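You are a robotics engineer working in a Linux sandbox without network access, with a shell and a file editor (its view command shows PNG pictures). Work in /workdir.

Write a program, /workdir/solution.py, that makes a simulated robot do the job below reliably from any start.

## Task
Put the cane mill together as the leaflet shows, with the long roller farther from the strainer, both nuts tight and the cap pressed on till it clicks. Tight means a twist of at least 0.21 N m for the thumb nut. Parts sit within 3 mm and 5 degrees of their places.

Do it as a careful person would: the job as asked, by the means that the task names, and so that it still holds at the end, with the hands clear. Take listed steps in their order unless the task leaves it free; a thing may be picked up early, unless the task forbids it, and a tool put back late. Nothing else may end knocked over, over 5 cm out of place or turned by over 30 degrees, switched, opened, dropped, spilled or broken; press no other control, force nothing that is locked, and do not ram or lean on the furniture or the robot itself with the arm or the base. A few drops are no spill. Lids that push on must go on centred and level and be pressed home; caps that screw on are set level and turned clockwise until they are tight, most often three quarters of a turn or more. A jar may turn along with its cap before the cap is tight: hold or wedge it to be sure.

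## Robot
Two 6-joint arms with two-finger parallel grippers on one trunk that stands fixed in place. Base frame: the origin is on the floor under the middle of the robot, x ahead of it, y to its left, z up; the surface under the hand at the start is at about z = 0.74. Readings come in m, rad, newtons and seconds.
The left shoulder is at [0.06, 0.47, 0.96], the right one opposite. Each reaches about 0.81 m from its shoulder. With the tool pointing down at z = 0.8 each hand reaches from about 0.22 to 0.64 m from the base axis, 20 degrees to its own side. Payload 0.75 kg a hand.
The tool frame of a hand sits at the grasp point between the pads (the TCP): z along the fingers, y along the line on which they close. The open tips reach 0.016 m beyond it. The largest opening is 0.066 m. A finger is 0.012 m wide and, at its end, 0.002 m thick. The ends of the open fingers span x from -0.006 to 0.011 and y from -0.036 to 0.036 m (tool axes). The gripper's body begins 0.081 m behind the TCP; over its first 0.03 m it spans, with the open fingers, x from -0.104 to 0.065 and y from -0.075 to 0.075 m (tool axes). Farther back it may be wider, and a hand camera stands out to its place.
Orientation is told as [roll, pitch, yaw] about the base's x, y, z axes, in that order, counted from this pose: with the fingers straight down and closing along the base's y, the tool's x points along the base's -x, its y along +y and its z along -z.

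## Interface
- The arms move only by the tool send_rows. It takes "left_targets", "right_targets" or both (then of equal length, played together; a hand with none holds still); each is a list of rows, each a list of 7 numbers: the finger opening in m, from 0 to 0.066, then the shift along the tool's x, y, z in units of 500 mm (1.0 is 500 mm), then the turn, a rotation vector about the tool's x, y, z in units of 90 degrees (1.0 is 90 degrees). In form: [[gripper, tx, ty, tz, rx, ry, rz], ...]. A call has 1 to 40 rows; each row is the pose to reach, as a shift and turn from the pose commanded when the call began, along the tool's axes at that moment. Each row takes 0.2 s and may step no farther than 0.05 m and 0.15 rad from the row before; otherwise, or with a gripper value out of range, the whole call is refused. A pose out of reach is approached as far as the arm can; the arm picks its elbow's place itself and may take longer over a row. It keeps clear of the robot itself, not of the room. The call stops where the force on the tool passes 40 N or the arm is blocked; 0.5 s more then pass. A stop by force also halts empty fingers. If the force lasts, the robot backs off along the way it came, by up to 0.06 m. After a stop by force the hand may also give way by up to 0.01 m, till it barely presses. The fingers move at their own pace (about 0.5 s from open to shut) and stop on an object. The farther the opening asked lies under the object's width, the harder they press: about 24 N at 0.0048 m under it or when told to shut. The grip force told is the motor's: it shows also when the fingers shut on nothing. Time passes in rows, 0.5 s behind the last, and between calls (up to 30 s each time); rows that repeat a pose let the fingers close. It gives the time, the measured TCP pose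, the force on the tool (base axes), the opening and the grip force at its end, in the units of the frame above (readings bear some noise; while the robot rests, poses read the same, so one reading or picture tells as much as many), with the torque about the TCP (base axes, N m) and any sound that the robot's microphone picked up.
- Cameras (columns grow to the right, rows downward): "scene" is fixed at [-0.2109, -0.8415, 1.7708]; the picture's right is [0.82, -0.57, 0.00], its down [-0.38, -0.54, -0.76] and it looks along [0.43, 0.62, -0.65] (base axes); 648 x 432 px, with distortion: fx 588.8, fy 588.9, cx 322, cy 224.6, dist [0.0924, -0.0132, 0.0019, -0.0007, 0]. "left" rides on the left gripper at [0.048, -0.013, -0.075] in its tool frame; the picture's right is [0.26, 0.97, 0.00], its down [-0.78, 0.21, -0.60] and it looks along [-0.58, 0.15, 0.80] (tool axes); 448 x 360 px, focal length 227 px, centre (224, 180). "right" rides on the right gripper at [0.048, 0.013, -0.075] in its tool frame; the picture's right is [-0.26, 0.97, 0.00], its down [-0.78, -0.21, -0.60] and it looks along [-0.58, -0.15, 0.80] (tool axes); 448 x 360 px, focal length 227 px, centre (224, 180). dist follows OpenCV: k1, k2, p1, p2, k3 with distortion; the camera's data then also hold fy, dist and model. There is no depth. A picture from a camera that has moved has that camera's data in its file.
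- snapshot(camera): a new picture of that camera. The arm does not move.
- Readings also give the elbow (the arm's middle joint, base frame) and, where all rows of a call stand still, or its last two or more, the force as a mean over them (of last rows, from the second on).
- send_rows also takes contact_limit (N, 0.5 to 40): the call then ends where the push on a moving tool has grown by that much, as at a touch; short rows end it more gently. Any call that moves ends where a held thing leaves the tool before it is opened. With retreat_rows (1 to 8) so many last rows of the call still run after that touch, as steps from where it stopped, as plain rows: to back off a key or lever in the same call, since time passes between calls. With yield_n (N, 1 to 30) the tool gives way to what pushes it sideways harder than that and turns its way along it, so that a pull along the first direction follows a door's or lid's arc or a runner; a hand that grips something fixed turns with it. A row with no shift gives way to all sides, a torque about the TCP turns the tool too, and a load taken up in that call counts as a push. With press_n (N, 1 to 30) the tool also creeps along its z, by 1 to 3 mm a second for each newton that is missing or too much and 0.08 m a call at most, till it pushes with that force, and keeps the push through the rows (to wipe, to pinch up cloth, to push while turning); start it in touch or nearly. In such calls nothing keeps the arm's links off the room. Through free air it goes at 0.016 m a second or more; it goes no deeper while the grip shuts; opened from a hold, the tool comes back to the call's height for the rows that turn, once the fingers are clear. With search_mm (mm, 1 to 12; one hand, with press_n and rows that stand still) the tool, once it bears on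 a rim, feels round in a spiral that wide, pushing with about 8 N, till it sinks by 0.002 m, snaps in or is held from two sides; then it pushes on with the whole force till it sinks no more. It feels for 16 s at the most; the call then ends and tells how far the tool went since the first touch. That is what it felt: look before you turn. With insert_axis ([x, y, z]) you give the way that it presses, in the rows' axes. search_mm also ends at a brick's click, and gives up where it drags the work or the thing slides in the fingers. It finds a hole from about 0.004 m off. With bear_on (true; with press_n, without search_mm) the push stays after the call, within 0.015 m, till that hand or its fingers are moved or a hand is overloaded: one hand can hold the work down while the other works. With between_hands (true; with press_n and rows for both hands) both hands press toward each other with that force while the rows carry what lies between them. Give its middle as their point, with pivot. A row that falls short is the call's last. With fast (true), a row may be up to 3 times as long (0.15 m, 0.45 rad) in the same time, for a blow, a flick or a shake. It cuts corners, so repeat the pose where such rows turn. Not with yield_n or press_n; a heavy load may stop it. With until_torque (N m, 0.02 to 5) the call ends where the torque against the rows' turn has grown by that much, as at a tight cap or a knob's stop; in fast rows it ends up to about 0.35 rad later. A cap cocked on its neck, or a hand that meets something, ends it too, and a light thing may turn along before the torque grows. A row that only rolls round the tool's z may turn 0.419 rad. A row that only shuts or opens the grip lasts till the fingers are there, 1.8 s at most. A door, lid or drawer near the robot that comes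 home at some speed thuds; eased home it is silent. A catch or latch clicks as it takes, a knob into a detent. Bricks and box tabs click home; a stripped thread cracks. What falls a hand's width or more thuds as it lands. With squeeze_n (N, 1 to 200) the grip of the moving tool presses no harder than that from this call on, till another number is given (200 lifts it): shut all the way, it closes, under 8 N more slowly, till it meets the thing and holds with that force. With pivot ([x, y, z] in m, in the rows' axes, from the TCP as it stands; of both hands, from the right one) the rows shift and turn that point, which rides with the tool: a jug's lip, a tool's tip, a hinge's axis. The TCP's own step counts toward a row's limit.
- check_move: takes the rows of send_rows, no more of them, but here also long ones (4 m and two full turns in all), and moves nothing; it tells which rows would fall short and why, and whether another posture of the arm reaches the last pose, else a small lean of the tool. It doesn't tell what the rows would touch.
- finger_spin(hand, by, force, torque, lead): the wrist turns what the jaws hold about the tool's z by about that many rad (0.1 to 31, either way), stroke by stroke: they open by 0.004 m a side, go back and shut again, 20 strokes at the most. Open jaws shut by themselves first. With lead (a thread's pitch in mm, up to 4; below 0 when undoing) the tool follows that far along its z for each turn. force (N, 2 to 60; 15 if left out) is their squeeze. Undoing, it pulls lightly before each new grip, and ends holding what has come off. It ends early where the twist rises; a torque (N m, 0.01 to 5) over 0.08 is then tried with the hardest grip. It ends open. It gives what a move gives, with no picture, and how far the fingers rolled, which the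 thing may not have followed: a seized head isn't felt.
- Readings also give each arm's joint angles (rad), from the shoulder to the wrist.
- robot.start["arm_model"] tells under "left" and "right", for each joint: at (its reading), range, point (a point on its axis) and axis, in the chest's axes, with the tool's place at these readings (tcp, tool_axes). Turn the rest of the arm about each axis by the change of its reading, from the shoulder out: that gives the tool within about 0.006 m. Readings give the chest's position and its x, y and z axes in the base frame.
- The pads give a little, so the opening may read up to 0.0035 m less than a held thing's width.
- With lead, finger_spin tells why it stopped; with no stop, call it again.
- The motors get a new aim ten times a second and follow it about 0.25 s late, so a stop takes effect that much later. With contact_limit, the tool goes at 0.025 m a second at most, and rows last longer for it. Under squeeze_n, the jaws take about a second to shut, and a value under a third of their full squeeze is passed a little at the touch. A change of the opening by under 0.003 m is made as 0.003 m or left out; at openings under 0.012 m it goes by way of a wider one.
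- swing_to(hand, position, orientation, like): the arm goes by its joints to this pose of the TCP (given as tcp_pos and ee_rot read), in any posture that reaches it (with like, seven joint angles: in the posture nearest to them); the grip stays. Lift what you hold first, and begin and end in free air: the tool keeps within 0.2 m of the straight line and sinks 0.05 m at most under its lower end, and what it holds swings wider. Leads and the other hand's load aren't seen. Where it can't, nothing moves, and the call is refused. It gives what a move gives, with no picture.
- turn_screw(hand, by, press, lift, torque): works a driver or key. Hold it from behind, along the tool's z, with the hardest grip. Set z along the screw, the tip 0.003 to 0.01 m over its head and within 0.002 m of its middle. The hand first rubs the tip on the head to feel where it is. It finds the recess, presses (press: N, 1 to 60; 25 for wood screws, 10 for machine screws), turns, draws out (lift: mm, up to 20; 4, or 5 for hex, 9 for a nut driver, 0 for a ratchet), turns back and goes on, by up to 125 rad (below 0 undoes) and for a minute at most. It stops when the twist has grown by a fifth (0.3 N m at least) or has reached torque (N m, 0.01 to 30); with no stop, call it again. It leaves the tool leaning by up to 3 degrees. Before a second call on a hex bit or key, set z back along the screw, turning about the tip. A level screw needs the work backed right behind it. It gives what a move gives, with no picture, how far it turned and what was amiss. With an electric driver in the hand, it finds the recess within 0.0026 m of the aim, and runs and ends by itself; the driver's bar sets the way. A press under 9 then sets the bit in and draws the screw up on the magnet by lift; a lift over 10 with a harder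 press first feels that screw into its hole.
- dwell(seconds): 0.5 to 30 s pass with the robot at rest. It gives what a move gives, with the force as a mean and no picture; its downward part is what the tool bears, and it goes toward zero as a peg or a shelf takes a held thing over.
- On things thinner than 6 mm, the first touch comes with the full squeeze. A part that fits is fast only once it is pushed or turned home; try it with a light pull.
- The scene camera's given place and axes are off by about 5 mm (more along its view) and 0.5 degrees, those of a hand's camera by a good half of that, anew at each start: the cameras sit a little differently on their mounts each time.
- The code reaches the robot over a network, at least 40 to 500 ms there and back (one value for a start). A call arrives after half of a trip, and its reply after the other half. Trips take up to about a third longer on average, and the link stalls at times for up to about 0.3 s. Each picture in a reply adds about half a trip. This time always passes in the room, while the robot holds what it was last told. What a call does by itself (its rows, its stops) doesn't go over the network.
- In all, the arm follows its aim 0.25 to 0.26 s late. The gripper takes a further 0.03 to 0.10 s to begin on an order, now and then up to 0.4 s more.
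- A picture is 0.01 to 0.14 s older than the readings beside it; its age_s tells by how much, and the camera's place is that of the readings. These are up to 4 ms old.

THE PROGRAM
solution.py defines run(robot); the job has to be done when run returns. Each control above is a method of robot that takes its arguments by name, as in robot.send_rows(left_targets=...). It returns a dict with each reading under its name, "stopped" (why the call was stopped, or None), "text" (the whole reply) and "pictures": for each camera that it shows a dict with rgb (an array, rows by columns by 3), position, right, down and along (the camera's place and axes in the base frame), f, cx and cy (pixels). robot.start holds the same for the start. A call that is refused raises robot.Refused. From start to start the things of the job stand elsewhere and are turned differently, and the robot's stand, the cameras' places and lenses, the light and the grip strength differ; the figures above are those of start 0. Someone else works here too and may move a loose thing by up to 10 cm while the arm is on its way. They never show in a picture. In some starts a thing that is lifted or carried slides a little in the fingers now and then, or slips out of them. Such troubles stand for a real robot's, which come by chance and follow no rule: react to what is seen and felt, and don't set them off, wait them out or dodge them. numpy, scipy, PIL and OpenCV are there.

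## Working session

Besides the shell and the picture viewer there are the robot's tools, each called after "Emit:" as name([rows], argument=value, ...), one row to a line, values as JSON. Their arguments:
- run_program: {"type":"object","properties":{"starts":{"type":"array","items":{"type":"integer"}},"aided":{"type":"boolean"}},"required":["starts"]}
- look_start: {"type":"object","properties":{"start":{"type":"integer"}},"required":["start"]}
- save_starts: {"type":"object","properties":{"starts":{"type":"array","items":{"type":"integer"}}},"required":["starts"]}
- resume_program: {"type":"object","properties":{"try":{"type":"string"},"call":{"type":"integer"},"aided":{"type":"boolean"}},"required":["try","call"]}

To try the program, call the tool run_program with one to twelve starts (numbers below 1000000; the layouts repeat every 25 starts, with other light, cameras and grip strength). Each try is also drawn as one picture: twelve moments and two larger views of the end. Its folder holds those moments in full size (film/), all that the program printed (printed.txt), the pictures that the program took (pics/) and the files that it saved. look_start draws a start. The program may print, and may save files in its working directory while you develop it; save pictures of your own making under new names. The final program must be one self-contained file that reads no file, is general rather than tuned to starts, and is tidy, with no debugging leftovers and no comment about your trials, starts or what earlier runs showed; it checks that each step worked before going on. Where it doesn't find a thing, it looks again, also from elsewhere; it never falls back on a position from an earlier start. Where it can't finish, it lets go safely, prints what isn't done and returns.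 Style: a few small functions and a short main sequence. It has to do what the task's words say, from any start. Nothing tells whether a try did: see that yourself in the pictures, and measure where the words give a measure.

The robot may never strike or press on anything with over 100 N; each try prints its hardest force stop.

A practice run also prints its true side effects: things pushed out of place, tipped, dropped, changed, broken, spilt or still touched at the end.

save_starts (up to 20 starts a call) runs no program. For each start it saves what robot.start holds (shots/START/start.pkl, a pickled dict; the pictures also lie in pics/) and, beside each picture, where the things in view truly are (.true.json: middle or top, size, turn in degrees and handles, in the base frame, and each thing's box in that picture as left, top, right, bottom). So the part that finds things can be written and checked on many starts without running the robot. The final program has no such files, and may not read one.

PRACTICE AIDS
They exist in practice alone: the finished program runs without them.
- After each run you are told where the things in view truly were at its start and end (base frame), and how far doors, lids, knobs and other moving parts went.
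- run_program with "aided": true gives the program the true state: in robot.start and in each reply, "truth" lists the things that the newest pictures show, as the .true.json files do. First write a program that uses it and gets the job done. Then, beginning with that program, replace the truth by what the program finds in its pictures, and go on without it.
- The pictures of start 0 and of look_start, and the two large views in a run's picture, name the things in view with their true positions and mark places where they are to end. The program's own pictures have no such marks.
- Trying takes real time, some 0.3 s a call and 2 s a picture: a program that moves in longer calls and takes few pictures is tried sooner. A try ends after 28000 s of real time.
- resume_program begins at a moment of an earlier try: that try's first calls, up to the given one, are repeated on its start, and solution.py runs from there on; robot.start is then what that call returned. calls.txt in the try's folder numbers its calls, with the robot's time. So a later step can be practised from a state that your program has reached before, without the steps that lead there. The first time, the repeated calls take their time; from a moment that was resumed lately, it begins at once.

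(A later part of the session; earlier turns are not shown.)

```bash
cd /workdir && cat src/k_hold.py src/n_nuts.py
```

```text
# ---------------------------------------------------------------- a part in the fingers

LEEWAY = {"bridge": (0.004, 0.003), "guide": (0.008, 0.008), "gear": (0.008, 0.015), "crank": (0.008, 0.015)}
TIP_CORNERS = np.array([[8.6, 0, 16], [-1.2, 0, 16]]) * MM
STRAIGHT = np.zeros(3)


def grasp_for(plan):
    """The planned grasp, on the part as it was last seen, with the fingertips off the ground."""
    part, period = plan.part, 2 * np.pi / SYMMETRY.get(plan.part.kind, 1000)
    T = part.pose @ pose(yaw=period * np.rint(yaw_of(inverse(part.pose) @ plan.start) / period)) @ plan.tool
    return raised(T, max(0, edge_points(part.shape)[:, 2].min() + 0.0012 - apply(T, TIP_CORNERS)[:, 2].min()))


def take(cell, plan):
    """Comes down on a part, looking twice on the way, and lifts it.

    Gives no hold if the part lies otherwise than planned, or has slid in the fingers and is put back.
    """
    arm, part, planned = plan.arm, plan.part, grasp_for(plan)
    height = max(0.045, edge_points(part.shape)[:, 2].max() + 0.03 - planned[2, 3])
    while height > 0.03 and arm.ease(arm.backward(raised(planned, height))) < 0.1:
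        height -= 0.01
    cell.travel(arm, moved(raised(planned, height), -0.004 * arm.outward(planned)), cell.terrain())
    cell.sight_part(arm.look(), part, lookalikes(part.kind, part.pose, part.tumbled), 0.01, 30)
    if np.linalg.norm(difference(grasp_for(plan), planned) / np.repeat([np.clip(0.015 * plan.ease, 0.003, 0.015), 0.25], 3)) > 1:
        cell.setbacks += 0.25
        return None
    arm.glide(raised(grasp_for(plan), 0.012), plan.grip.opening)
    cell.sight_part(arm.look(), part, [part.pose], 0.003, 6)
    grasp = grasp_for(plan)
    for _ in range(3):
        arm.nudge(grasp)
        if np.linalg.norm(apply(arm.tool, PAD) - apply(grasp, PAD)) < 0.002:
            break
    P(' grasp err', mm(difference(arm.tool, grasp))); truth(part)  # dbg
    arm.grip(0, 4)
    cell.hold = Hold(cell, plan)
    if cell.hold.lift() > 0.01:
        cell.setbacks += 0.5
        cell.hold.put_down(part.pose[None])
    return cell.hold


class Hold:
    """A part in the fingers. Its goal is given in the world as this arm sees it."""

    def __init__(self, cell, plan):
        self.cell, self.arm, self.part, self.grip, self.meant = cell, plan.arm, plan.part, plan.grip, plan.goal @ plan.tool
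        self.pose, self.goal = inverse(self.arm.tool) @ self.part.pose, self.part.pose

    @property
    def shape(self):
        return SHAPES[self.part.kind].at(self.pose)

    @property
    def error(self):
        return difference(self.arm.tool @ self.pose, self.goal)

    @property
    def firm(self):
        return self.arm.opening == 0 and max(self.grip.width - 0.004, 0.001) < self.arm.width < self.grip.width + 0.004

    def check(self):
        if not self.firm:
            raise Setback(f"the {self.part.kind} is not in the fingers")

    def tool_for(self, height):
        return raised(self.goal, height) @ inverse(self.pose)

    def look(self):
        """Takes a picture and finds in it how the part now sits in the fingers."""
        self.check()
        view, shape = self.arm.look(), SHAPES[self.part.kind]
        camera, view.camera = view.camera, self.arm.mount
        T, found, _ = fit(shape, self.pose, [view], [0.002, 0.0015, 0.002, 0.02, 0.04, 0.02], search=5, reaches=(4, 3, 2))
        if found < 0.55:
            swings = [pose(PAD, about(1, angle)) @ pose(-PAD) @ self.pose for angle in np.arange(-0.64, 0.65, 0.08)]
            slides = [moved(self.pose, -slide * self.arm.tool[2, :3]) for slide in np.arange(0.006, 0.04, 0.006)]
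            wide = max((fit(shape, guess, [view], [0.004, 0.001, 0.004, 0.02, 0.06, 0.02], search=12, reaches=(6, 4, 3, 2))
                        for guess in swings + slides), key=lambda result: result[1])
            P('  wide %.2f -> %.2f' % (found, wide[1]))  # dbg
            T, found, _ = wide if wide[1] > found + 0.05 else (T, found, _)
        d = difference(T, self.pose)  # dbg
        if found < .55 or np.abs(d[:3]).max() > .001 or np.abs(d[3:]).max() > .02: P(' hand', mm(d), 'f %.2f' % found, 'w', mm(self.arm.width))  # dbg
        note('hand', self.arm, view, self.part.kind, T, found, self.cell)  # dbg
        self.pose, view.camera = T, camera
        return view

    def lift(self):
        """Lifts the part and tells how far it slid. If the shoulder does not bring it up, it counts as heavier and the elbow lifts it."""
        self.check()
        held = apply(inverse(self.pose), PAD)
        self.arm.burden, low = WEIGHTS.get(self.part.kind, 0.0), self.arm.tool[2, 3]
        P(' lift moment %.1f' % self.arm.moment(self.arm.q + self.arm.misreading(self.arm.q), self.arm.burden))  # dbg
        self.arm.follow(self.arm.column(self.arm.q)[1:3])
        if self.arm.tool[2, 3] < low + RUNG:
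            self.arm.burden += 2.5
            self.arm.follow(self.arm.column(self.arm.q)[1:3])
        self.look()
        P(' slid', mm(np.linalg.norm(apply(self.pose, held) - PAD)))  # dbg
        return np.linalg.norm(apply(self.pose, held) - PAD)

    def choose_goal(self, goals, seat=None):
        """Takes the goal that suits the way the part is held, as near as can be to the one meant. Tells whether any does."""
        arm, tools, (drop, rise, hover) = self.arm, goals @ inverse(self.pose), heights_at(seat)
        q, terrain = np.nan_to_num(arm.backward(raised(tools, hover)) - arm.misreading(arm.q)), self.cell.terrain(self.part)
        merit = merits(arm, terrain, raised(tools, drop), self.grip.opening, rise - drop, 1.5)
        merit = np.minimum(merit, (q[:, 1] - arm.steepest) / 0.04 + 0.3)
        scores = np.minimum(merit, 0.6) - np.linalg.norm((tools - self.meant) * [0.4, 0.4, 0.4, 1], axis=(1, 2))
        best = scores.argmax()
        if arm.burden and not seat and merit.max() > 0:
            likely = peaks(goals[:, :3, 3], np.exp(scores) * (merit > 0), 8)
            best = max(likely, key=lambda k: scores[k] - arm.hazard(tools[k], terrain, self.shape))
        P(' goal merit %.2f' % merit[best])  # dbg
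        self.goal = goals[best]
        return merit[best] > -0.2

    def hover(self, height):
        """Carries the part to over its goal, at least this high, and as high as it takes to keep well clear."""
        arm, terrain, balls = self.arm, self.cell.terrain(self.part), np.r_[gripper_balls(self.arm.width), load_balls(self.shape)]
        heights = height + np.arange(0, 0.1, 0.004)
        tools = np.array([self.tool_for(h) for h in heights])
        T = tools[np.argmax(np.minimum(terrain.clearance(tools, balls), 0.02) - 0.05 * heights + np.minimum(arm.ease(arm.backward(tools)), 0))]
        self.cell.travel(arm, moved(T, -0.004 * arm.outward(T)), terrain, self.shape)

    def step(self, height, probe=STRAIGHT, free=True):
        """Brings the part to a height over its goal, shifted and turned by the probe."""
        T = moved(raised(self.goal, height), [*probe[:2], 0], probe[2] * UP) @ inverse(self.pose)
        self.arm.nudge(T, self.pose[:3, 3], LEEWAY.get(self.part.kind, (0.008, 0.05)), free=free)

    def centre(self, height, probe, tries):
        """Comes down to a height in ever shorter steps, till the part is right over its goal."""
        log = []  # dbg
        for count in range(tries):
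            error = self.error
            off = np.linalg.norm(error[:2] - probe[:2]) + abs(error[5] - probe[2]) * {"bridge": 0.09, "gear": 0.01, "crank": 0.01}.get(self.part.kind, 0)
            if off < 0.0006 + 0.0001 * count and height - 0.0015 < error[2] < height + 0.002:
                break
            self.step(max(height, 0.6 * height + 0.4 * error[2] - 0.0005), probe)
            log.append(mm(self.error[:3]).tolist())  # dbg
        P(' centre', log, mm(self.error[3:]))  # dbg

    def sink(self, height, probe=STRAIGHT):
        """Lowers the part to a height, with a wiggle if it catches. Tells whether it got there."""
        self.step(height - 0.0025, probe, free=False)
        log = [mm(self.error[:3]).tolist()]  # dbg
        for size in (0.0012, 0.0022):
            if self.error[2] > height:
                self.arm.wiggle(size, self.pose[:3, 3])
                log.append(mm(self.error[:3]).tolist())  # dbg
        P(' sink', mm(height), log, mm(self.error[3:]))  # dbg
        self.check()
        return self.error[2] <= height

    def release(self):
        self.arm.grip(self.grip.opening - 0.002)
        self.arm.burden, self.cell.hold = 0.0, None
        self.arm.relax()
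        self.arm.follow(self.arm.column(self.arm.q)[1:3])

    def put_down(self, spots=()):
        """Sets the part down on one of these spots, or else wherever there is room, upright if it can, or where it was taken."""
        arm = self.arm
        choices = (spots, self.cell.spots(self.part, 0), self.part.pose[None], self.cell.spots(self.part, np.pi / 2))
        if not any(len(goals) and self.choose_goal(goals) for goals in choices):
            self.goal = self.part.pose
        self.cell.travel(arm, arm.true_pose(arm.column(arm.readings_for(self.tool_for(0)))[1]), self.cell.terrain(self.part), self.shape)
        self.look()
        arm.glide(self.tool_for(0.006))
        arm.glide(self.tool_for(-0.0015), step=0.003, free=False)
        P(' put down', mm(self.goal[:3, 3]), mm(self.error))  # dbg
        if self.part.kind in ROLLERS and tilt_of(self.part.pose) > 1 and self.error[2] > 0.015:
            self.pose, self.part.pose = (T @ end_for_end(self.part.kind) for T in (self.pose, self.part.pose))
            raise Setback(f"the {self.part.kind} is held the wrong way up")
        self.part.pose, self.part.stopovers = moved(self.goal, [*self.error[:2], 0]), self.part.stopovers + 1
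        self.release()
        if 0.5 < tilt_of(self.goal) < 2.6:
            self.cell.lose(self.part)
            look_about(self.cell, self.goal[:3, 3])


# ---------------------------------------------------------------- turning the nuts down

LEAD, NUT_OPENING = 1.25 * MM / (2 * np.pi), 0.042
STROKE_STEP, FIRM_TWIST, TIGHT_TWIST = 0.1, 0.3, 0.42
STROKE_TILTS = (0, 15, 22, 30, 38, 45)


def longest_run(flags):
    bounds = np.flatnonzero(np.diff(np.r_[0, flags, 0])).reshape(-1, 2)
    return slice(*max(bounds, key=np.diff, default=(0, 0)))


def plan_stroke(cell, nut):
    """The arm that can make the longest clockwise stroke round a nut, and its tool poses in the nut's frame."""
    terrain, choices = cell.terrain(nut), []
    for arm, tilt in itertools.product(cell.arms, np.radians(STROKE_TILTS)):
        x, y, _ = arm.outward(nut.pose) @ nut.pose[:3, :3]
        pad, height = PAD * [tilt > 0, 1, 1], 0.0055 + 0.005 * (np.cos(tilt) + np.sin(tilt))
        tools = np.array([pose(height * UP - axes @ pad, axes) for axes in aimed(np.arctan2(y, x) - np.arange(-2.8, 2.8, STROKE_STEP), tilt)])
        stroke = tools[longest_run(merits(arm, terrain, raised(nut.pose, 0.003) @ tools, NUT_OPENING, 0.01) > 0.15)]
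        choices.append((len(stroke) - 6 * tilt, arm, stroke))
    _, arm, stroke = max(choices, key=lambda choice: choice[0] if len(choice[2]) > 3 else -99)
    if len(stroke) <= 3:
        raise Setback("the nut is out of reach")
    return arm, stroke


def is_tight(twists):
    """Whether the twists read so far (N m) end high, over what friction in the joints makes them read anyway."""
    risen = twists - max(np.median(twists), 0.06)
    return twists[-1] > TIGHT_TWIST or np.all(risen[-3:] > 0.25) or np.sum(twists[-14:] > FIRM_TWIST) >= 6


class Tightening:
    """Turns a nut down its post: in long strokes while it is high, then in short steps, reading the twist."""

    def __init__(self, cell, nut):
        self.cell, self.nut, (self.arm, self.stroke) = cell, nut, plan_stroke(cell, nut)
        self.at, self.last = len(self.stroke) // 2, len(self.stroke) - 1
        self.idle = np.ptp(self.arm.backward(nut.pose @ self.stroke, 0.01), axis=0) < 0.02
        P(' stroke', self.arm.side, len(self.stroke), 'tilt %.0f' % np.degrees(np.pi - tilt_of(self.stroke[0])))  # dbg
        cell.use(self.arm)
        cell.travel(self.arm, raised(nut.pose, THREAD + 0.025) @ self.stroke[self.at], cell.terrain())
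        self.measure()

    def measure(self):
        """Looks at the nut. Its height is counted from the turns made, unless it is seen to be quite another."""
        nut, planned = self.nut, self.nut.pose
        self.place, T = inspect(self.cell, self.arm, nut)
        nut.pose, height = planned, (T - self.place)[2, 3] - 0.001
        if height > THREAD + 0.004:
            nut.pose, nut.seat = raised(planned, height), None
            raise Setback("the nut is not on its thread")
        if abs(height - nut.height) > 0.003:
            nut.height = max(height, 0)

    def tool_at(self, index):
        """The tool's pose at a step of the stroke. A nut whose thread has yet to catch is pushed down a little."""
        starting = self.arm.opening == 0 and self.nut.height > THREAD - 0.0004
        return raised(self.place, max(self.nut.height, 0) - 0.003 * starting) @ self.stroke[index]

    def swing(self, end, **options):
        """Goes along the stroke. Joints that have no part in it are eased, lest they creep."""
        arm, way = self.arm, 1 if end > self.at else -1
        path = [np.where(self.idle, arm.wanted, arm.readings_for(self.tool_at(index))) for index in range(self.at, end + way, way)[1:]]
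        arm.heading, self.at = arm.heading * ~self.idle, end
        arm.follow(path, pace=0.95, **options)

    def let_go(self):
        self.arm.grip(NUT_OPENING, 1)
        self.arm.relax()

    def regrip(self):
        self.let_go()
        self.swing(0)
        for _ in range(5):
            if np.linalg.norm(difference(self.arm.tool @ pose(PAD), self.tool_at(0) @ pose(PAD))[:3]) < 0.0025:
                break
            self.arm.nudge(self.tool_at(0), leeway=(0.008, 0.05))
        self.arm.grip(0, 1)
        if not 0.025 < self.arm.width < 0.033:
            raise Setback("the fingers missed the nut")
        if self.nut.height > THREAD - 0.0004:
            self.arm.glide(raised(self.arm.tool, -0.003), free=False)

    def turn(self, steps):
        """Turns the nut by at most so many steps. Gives the twist (N m) at the end."""
        if self.at == self.last or self.arm.opening > 0:
            self.regrip()
        first, steps = self.at, min(steps, self.last - self.at)
        try:
            self.swing(first + steps, free=False, **({"until_torque": 0.2} if steps > 2 else {}))
            twist = self.arm.reply[self.arm.side + "_wrist_torque"][2]
        except Setback:
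            self.at = int(np.argmax(np.sum(self.stroke[:, :3, :3] * (inverse(self.place) @ self.arm.tool)[:3, :3], (1, 2))))
            twist = FIRM_TWIST
            self.let_go()
        self.nut.height -= (self.at - first) * STROKE_STEP * LEAD
        P(' turned', steps, mm(self.nut.height), 'w', mm(self.arm.width), mm(difference(self.arm.tool, self.tool_at(self.at))[:3]), twist)  # dbg
        return twist

    def run(self):
        """Turns till the twist is high, or till the pads slip over the lobes, having twisted as hard as they can."""
        twists = np.zeros(1)
        self.arm.glide(self.tool_at(self.at), NUT_OPENING)
        while not is_tight(twists) and self.nut.height > -0.002:
            free_run = int((self.nut.height / LEAD - 1.8) / STROKE_STEP)
            twists = np.r_[twists, self.turn(1 if twists[-6:].max() > FIRM_TWIST - 0.04 else max(free_run, 2))]
        tight = self.nut.height > -0.002
        self.nut.height = max(self.nut.height, 0)
        self.let_go()
        self.arm.follow(self.arm.column(self.arm.q)[1:3], OPEN)
        self.measure()
        if not tight or self.nut.height > 0.002:
            raise Setback("the nut is not tight yet")
```

```bash
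cd /workdir && cat src/m_steps.py src/o_main.py
```

```text
# ---------------------------------------------------------------- putting parts in their seats

# Shifts to try where a part catches, with a turn in units of what each kind can bear.
PROBES = np.c_[np.r_[[[0, 0]] * 2, 1.3 * polygon(5)[[0, 2, 4, 1, 3]], 2.6 * polygon(7, 0.4)[[0, 3, 6, 2, 5, 1, 4]]] * MM,
               [0, 0, 1, -1, 0, 2, -2, 0, 1, -1, 0, 1, -1, 0]]
PROBE_TURNS = {"bridge": 0.005, "guide": 0.015, "gear": 0.06, "crank": 0.06}
# What is pressed home: the height of its top, the fingers' opening and their sways (mm), and the forces to try (N).
PRESSES = {"bush": (19, 21, (9, -2, 6), (13, 14, 16, 18)), "crank": (15.7, 19, (5, -2, 3), (12, 14, 16, 18)),
           "gear": (21.8, 19, (5, -2, 3), (8, 10, 12)), "cap": (16.5, 3, (), (13, 16, 19, 22, 25))}


class Insertion:
    """Brings a held part into its seat, by where the hand's camera sees the mill."""

    def __init__(self, hold, seat, seen):
        self.hold, self.cell, self.seat, self.seen = hold, hold.cell, seat, seen
        if not hold.choose_goal(self.cell.goals(seat), seat):
            raise Setback(f"the {seat.kind} cannot be set in as it is held")
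        self.place, self.probes = inverse(self.cell.mill) @ hold.goal, PROBES * [1, 1, PROBE_TURNS.get(seat.kind, 0)]
        hold.goal = self.seen @ self.place

    def look(self):
        hold = self.hold
        view = hold.look()
        cover = hold.shape.at(hold.arm.tool)
        self.seen = self.cell.sight_mill(view, self.seen, cover, 0.05 if self.seat.kind == "bridge" else 1)
        if self.seat.kind in ROLLERS:  # it hides its own seat, so the picture is trusted only in part
            self.seen = moved(self.seen, *0.4 * difference(self.cell.mill, self.seen).reshape(2, 3))
        hold.goal = self.seen @ self.place
        if self.seat.shaft:
            shaft = self.cell.sight_turn(view, self.cell.seated(self.seat.shaft)[0], self.seen, cover)
            self.place = self.place @ pose(yaw=wrap(yaw_of(inverse(hold.goal) @ shaft), np.pi / 2) * (self.seat.kind in KEYED))
            hold.goal = self.seen @ self.place
            hold.goal[:2, 3] = apply(shaft, [0, 0, 0.13])[:2]
        P(' mill', mm(difference(self.seen, self.cell.mill))[:3], 'f %.2f' % self.cell.found, 'ERR', mm(self.hold.error))  # dbg

    def approach(self):
        hold, gate = self.hold, self.seat.gates[0]
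        hold.hover(gate + 0.012)
        self.look()
        if hold.error[2] > gate + 0.035:
            hold.step(hold.error[2] - 0.008)
        hold.step(min(hold.error[2] - 0.002, gate + 0.009))
        self.look()

    def thread(self, gate):
        """Gets the part past a height at which it may catch. Gives the probe that did it."""
        hold, depth, rim = self.hold, max(gate - 0.003, self.seat.drop), gate
        for count, probe in enumerate(self.probes):
            if count:
                hold.arm.wanted, rim = hold.arm.q, np.clip(hold.error[2], gate, gate + 0.006)
                hold.step(rim + 0.004, probe)
                self.look()
            hold.centre(rim + 0.002, probe, 4 if gate == self.seat.gates[0] else 3)
            truth(hold.part, hold.goal)  # dbg
            if np.linalg.norm(hold.error[:2]) > 0.012 or np.linalg.norm(hold.error[3:5]) > 0.25:
                break
            if hold.sink(depth, probe) and hold.look() and hold.error[2] < depth + 0.0015:
                return probe
        hold.step(self.seat.rise)
        raise Setback(f"the {self.seat.kind} does not go in")

    def mesh(self, other):
        """Turns the held gear, and its roller with it, till its teeth stand over the other gear's gaps."""
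        hold, roller = self.hold, self.cell.seated(self.seat.shaft)[0]
        hold.sink(0.016)
        self.cell.sight_turn(hold.look(), other, self.seen, hold.shape.at(hold.arm.tool))
        turn = wrap(np.pi / 12 - yaw_of(inverse(self.cell.mill) @ other.pose) - yaw_of(self.place), np.pi / 6)
        P(' mesh %.1f' % np.degrees(turn))  # dbg
        self.place, roller.pose = self.place @ pose(yaw=turn), roller.pose @ pose(yaw=turn)
        hold.arm.relax()
        for share in (0.5, 1):
            hold.step(0.013, share * (turn + np.clip(turn, -0.05, 0.05)) * UP)
        hold.goal = hold.goal @ pose(yaw=turn)

    def lower(self, probe):
        """Takes the part down the rest of the way."""
        hold, drop = self.hold, self.seat.drop
        for height in np.linspace(hold.error[2], drop, 1 + int(np.ceil(max(hold.error[2] - drop, 0) / 0.009)))[1:]:
            if not any(hold.sink(height, probe + extra) or hold.error[2] < drop + 0.0015 for extra in self.probes[1:8]):
                hold.step(self.seat.rise)
                raise Setback(f"the {self.seat.kind} does not go down")

    def run(self):
        hold, seat = self.hold, self.seat
        self.approach()
        probe = [self.thread(gate) for gate in seat.gates][-1] * [1, 1, 0]
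        for other in self.cell.seated("gear") if seat.kind == "gear" else ():
            self.mesh(other)
        self.lower(probe)
        if seat.kind in ROLLERS:
            hold.step(-0.004, hold.error[:3] * [1, 1, 0], free=False)
            P(' settled', mm(hold.error)); truth(hold.part, hold.goal)  # dbg
        if seat.kind == "cap":
            for arm in self.cell.arms:
                arm.clicked = False
            hold.arm.lean(8, hold.pose[:3, 3])
            P(' cap', mm(hold.error)); truth(hold.part, hold.goal)  # dbg
        hold.part.pose, hold.part.seat = self.cell.mill @ self.place, seat
        hold.release()


def inspect(cell, arm, part):
    """A seated part's place and its pose, as the hand's camera sees them. A part that is not there is forgotten."""
    view = arm.look()
    seen = cell.sight_mill(view, cell.mill, part.shape, without=part)
    place, others = seen @ inverse(cell.mill) @ part.pose, cell.assembly(part).at(seen)
    guesses = [raised(T, height) for height in (0, 0.006, 0.012) for T in lookalikes(part.kind, place, part.tumbled)]
    T, found, _ = max((fit(SHAPES[part.kind], guess, [view], [0.0007, 0.0007, 0.003, 0.03, 0.03, 0.1], others, search=4) for guess in guesses),
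                      key=lambda result: result[1])
    note('placed', arm, view, part.kind, T, found, cell)  # dbg
    P(' placed', mm(difference(T, place)), 'f %.2f %.2f' % (cell.found, found)); truth(part)  # dbg
    if found < 0.38:
        cell.lose(part)
        raise Setback(f"the {part.kind} is not in its seat")
    if T[2, 2] < 0:
        part.pose, part.seat = part.pose @ inverse(place) @ T, None
        raise Setback(f"the {part.kind} is upside down")
    if part.kind not in ("bridge", "guide"):
        part.pose = part.pose @ pose(yaw=yaw_of(inverse(place) @ T))
    cell.sight_shafts(view, seen)
    return place, T


def lowest_corner(axes):
    """The point of the fingertips that meets a level face first."""
    weights = np.exp(-(TIP_CORNERS - TIP_CORNERS.mean(0)) @ axes[2] / 0.001)
    return weights @ TIP_CORNERS / weights.sum()


def stand_over(cell, part):
    """Brings a hand over a seated part, from where its fingertips can come down on the part's top. Gives that arm."""
    top, opening, *_ = PRESSES.get(part.kind, (edge_points(SHAPES[part.kind])[:, 2].max() / MM, 30))
    heading, tilt = (angles.ravel() for angles in np.meshgrid(np.arange(HEADINGS) * 2 * np.pi / HEADINGS, np.radians([20, 28, 33, 38, 43, 48])))
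    tools = np.array([pose(apply(part.pose, top * MM * UP) - axes @ lowest_corner(axes), axes) for axes in aimed(heading, tilt)])
    terrain, choices = cell.terrain(part, [HANDLE.at(part.pose)] * (part.kind == "crank")), []
    for arm in cell.arms:
        q = np.nan_to_num(arm.backward(tools))
        scores = np.minimum(merits(arm, terrain, tools, opening * MM + 0.004, 0.035), 0.5) - 0.8 * np.abs(tilt - 0.5) - 0.1 * np.abs(q[:, 3])
        scores += 0.2 * (arm is cell.busy) - 0.03 * np.abs(q - arm.q).sum(1) + cell.whim() * cell.dice.random(len(q))
        choices.append((scores.max(), arm, tools[scores.argmax()]))
    _, arm, T = max(choices, key=lambda choice: choice[0])
    P(' stand over', arm.side, '%.2f tilt %.0f' % (_, np.degrees(np.pi - tilt_of(T))))  # dbg
    cell.use(arm)
    cell.travel(arm, moved(raised(T, 0.035), -0.004 * arm.outward(T)), cell.terrain())
    return arm


def press(arm, T, kind, force):
    """Sets the fingertips down on a part in this pose, toward its high side, leans on it and rises again."""
    (top, opening, sways, _), axes = PRESSES[kind], arm.tool[:3, :3]
    ahead = unit(np.cross(axes[:, 1], UP))
    ahead *= np.sign(ahead @ arm.outward(T))
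    point, tip = apply(T, top * MM * UP) + ahead * np.clip(-0.08 * T[:3, 2] @ ahead, -0.005, 0.005) * bool(sways), lowest_corner(axes)
    tool = pose(point - axes @ tip, axes)
    arm.glide(raised(tool, 0.012), max(opening * MM, 0.034 * bool(sways)))
    arm.nudge(raised(tool, 0.006), tip, opening=opening * MM)
    arm.nudge(raised(tool, 0.002), tip)
    arm.nudge(raised(tool, -0.002), tip)
    err = lambda A: mm((apply(A, tip) - point) @ np.c_[ahead, np.cross(UP, ahead), UP]); before = err(arm.tool)  # dbg
    arm.lean(force, tip, [ahead * sway * MM for sway in sways])
    P(' leant', before, err(arm.tool))  # dbg
    arm.glide(raised(arm.tool, 0.01))
    arm.glide(raised(tool, 0.035), OPEN)


def press_home(cell, part):
    """Presses a part till it is down, or the cap till it clicks, a little harder each time."""
    arm, droop = stand_over(cell, part), 0.06 * (part.kind == "crank")
    for count, force in enumerate(PRESSES[part.kind][3] + (0,)):
        place, T = inspect(cell, arm, part)
        flat = count and (T - place)[2, 3] < 0.0026 + 0.0003 * count and tilt_of(inverse(place) @ T) < 0.026 + 0.007 * count + droop
        if any(hand.clicked for hand in cell.arms) if part.kind == "cap" else flat:
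            return
        if force:
            press(arm, T, part.kind, force)
    raise Setback(f"the {part.kind} does not go home")


def check_seated(cell, part):
    """Makes sure that a part has come down in its seat; if not, it counts as loose again."""
    arm = cell.busy if cell.setbacks == 0 else stand_over(cell, part)
    for _ in range(2):
        place, T = inspect(cell, arm, part)
        if (T - place)[2, 3] < 0.003:
            return
        arm = stand_over(cell, part)
    if part.kind in PRESSES and (T - place)[2, 3] < 0.008 and cell.setbacks < 2:
        return press_home(cell, part)
    part.pose, part.seat = part.pose @ inverse(place) @ T, None
    raise Setback(f"the {part.kind} sits too high")


# ---------------------------------------------------------------- the job

MOST_ACTIONS, MOST_SETBACKS = 20, 7
DRAG, POST_GRIP = 0.034, Grip((0, 0, 58), 17.8, (35, 41, 47, 53), range(0, 360, 15), depth=8)


def dragged(mill, post, shift):
    """Where the mill slides and turns to when one of its posts is pulled along."""
    lever = mill[:3, :3] @ post[:3, 3]
    return moved(mill, 0.6 * shift, 0.4 * np.cross(lever, shift) / (lever @ lever))


def draw_nearer(cell):
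    """Pulls the bare mill by a post a little toward the shoulder on whose side there is more room."""
    terrain, neighbours, choices = cell.terrain(), Terrain(cell.fixtures + [part.shape for part in cell.parts]), []
    for arm in cell.arms:
        post = pose([0, np.sign(arm.shoulder[1]) * POST_Y * MM, 0])
        way, tools = -arm.outward(cell.mill @ post), post @ POST_GRIP.tools
        room = neighbours.gaps(apply(dragged(cell.mill, post, DRAG * way), edge_points(loft(TRAY, [(1, 15), (1, 20)]), 30))).min()
        scores = merits(arm, terrain, cell.mill @ tools, 0.04, 0.06, 0.6) - 0.5 * (cell.mill @ tools)[:, :3, 2] @ way
        choices.append((scores.max() + 60 * min(room, 0.015), arm, tools[scores.argmax()], post, way))
    _, arm, tool, post, way = max(choices, key=lambda choice: choice[0])
    P('===== DRAG', arm.side, mm(way), 'score %.2f' % _, round(180 - np.degrees(tilt_of(tool))))  # dbg
    cell.use(arm)
    cell.travel(arm, raised(cell.mill @ tool, 0.06), terrain)
    grasp = cell.sight_mill(arm.look(), cell.mill) @ tool
    arm.glide(raised(grasp, 0.012), 0.04)
    arm.nudge(grasp)
    arm.grip(0, 4)
    start, pull, done = arm.tool, 0.0, 0.0
    while DRAG - done > 0.004 and pull < done + 0.035 and arm.width > 0.014:
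        pull += min(DRAG - done, 0.008)
        arm.glide(moved(start, pull * way), step=0.002, free=False)
        done = (apply(arm.tool, PAD) - apply(start, PAD)) @ way
        P('  pull', mm(pull), mm(apply(arm.tool, PAD) - apply(start, PAD)), mm(arm.width), extra(arm.reply))  # dbg
    cell.mill = dragged(cell.mill, post, done * way)
    arm.relax()
    arm.grip(0.04)
    arm.follow(arm.column(arm.q)[1:4])
    look_about(cell, cell.mill[:3, 3])


def rehearse(cell, plan):
    """Where the hand sees the mill before it takes a part that will hide the seat."""
    if plan.part.kind != "bridge" and not (plan.part.kind in KEYED and cell.setbacks >= 1):
        return cell.mill
    cell.travel(plan.arm, raised(plan.goal @ plan.tool, plan.seat.gates[0] + 0.01 * (plan.part.kind in KEYED)), cell.terrain())
    seen = cell.sight_mill(view := plan.arm.look(), cell.mill)
    cell.sight_shafts(view, seen)
    return seen


def carry(cell, plan):
    """Takes a part to its seat, or to a spot on the way there."""
    P('=====', plan.part.kind, plan.arm.side, 'seat' if plan.seat else 'RELAY', 'score %.2f' % plan.score, 'w', mm(plan.grip.width), 'from', mm(plan.start[:3, 3]), 'tilts', [round(180 - np.degrees(tilt_of(T @ plan.tool))) for T in (plan.start, plan.goal)], 't', plan.arm.reply['time_s'])  # dbg
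    cell.use(plan.arm)
    seen = rehearse(cell, plan) if plan.seat else None
    hold = take(cell, plan)
    if hold and plan.seat:
        Insertion(hold, plan.seat, seen).run()
    elif hold:
        hold.put_down(turns_of(plan.part.kind, plan.goal))


def secure(cell, part):
    if part.kind == "nut":
        Tightening(cell, part).run()
    elif part.kind in ("bush", "crank", "cap"):
        press_home(cell, part)
    else:
        check_seated(cell, part)


def free_hand(cell):
    """Puts down what is still in the fingers, or forgets what has left them."""
    arm = cell.busy
    if cell.hold and cell.hold.firm:
        arm.wanted, cell.hold.meant = arm.q, arm.tool
        cell.hold.put_down()
    elif cell.hold:
        cell.lose(cell.hold.part)
        arm.burden, cell.hold = 0.0, None
    if arm.opening == 0:
        arm.grip(min(arm.width + 0.01, OPEN))
    arm.relax()


def recover(cell, seat):
    """Looks where things went wrong. A part that has fallen into its seat counts as put there."""
    place = cell.busy.tool[:3, 3]
    free_hand(cell)
    look_about(cell, place, None if cell.occupant(seat) else seat)
    for part in [] if cell.occupant(seat) else cell.loose(seat.kind):
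        T = min(cell.goals(seat), key=lambda goal: np.linalg.norm(difference(goal, part.pose)))
        gap = difference(part.pose, T)
        if np.linalg.norm(gap[:2]) < 0.004 and gap[2] < (0.016 if seat.kind in (*PRESSES, "nut") else 0.003) and np.linalg.norm(gap[3:5]) < 0.25:
            part.pose, part.seat = T, seat


def advance(cell, seat):
    """Does the next thing toward filling a seat. Tells when it is done."""
    if cell.area is None:
        survey(cell)
    elif part := cell.occupant(seat):
        secure(cell, part)
        return True
    elif seat is SEATS[0] and cell.setbacks < 3 and np.linalg.norm(cell.mill[:3, 3] - cell.first_place) < 0.022 and too_far(cell):
        cell.setbacks += 0.75
        draw_nearer(cell)
    elif cell.loose(seat.kind):
        carry(cell, plan_ahead(cell, seat) or choose(cell, seat))
    else:
        identify(cell, sum((look_round(cell, arm) for arm in cell.arms), []), seat)
        if not cell.loose(seat.kind):
            raise Setback(f"the {seat.kind} is nowhere to be seen")
    return False


def fill(cell, seat):
    """Tells whether the seat got filled."""
    cell.setbacks, troubled = 0, False
    for _ in range(MOST_ACTIONS):
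        try:
            if troubled and cell.area is not None:
                recover(cell, seat)
            troubled = False
            if advance(cell, seat):
                return True
        except Exception as trouble:
            print(f"{seat.kind}: {trouble}")
            P('SETBACK', trouble if isinstance(trouble, Setback) else traceback.format_exc().replace(chr(10), '|'))  # dbg
            cell.setbacks, troubled = cell.setbacks + 1, True
            if cell.setbacks > MOST_SETBACKS:
                break
    return False


def withdraw(cell):
    for _ in range(3):
        try:
            free_hand(cell)
            return cell.park(cell.busy)
        except Exception as trouble:
            print(f"withdrawing: {trouble}")


def run(robot):
    cell, left = Cell(robot), list(SEATS)
    while left and fill(cell, left[0]):
        left.pop(0)
    withdraw(cell)
    print("Not done: " + ", ".join(seat.kind for seat in left) if left else "The mill is put together.")
```

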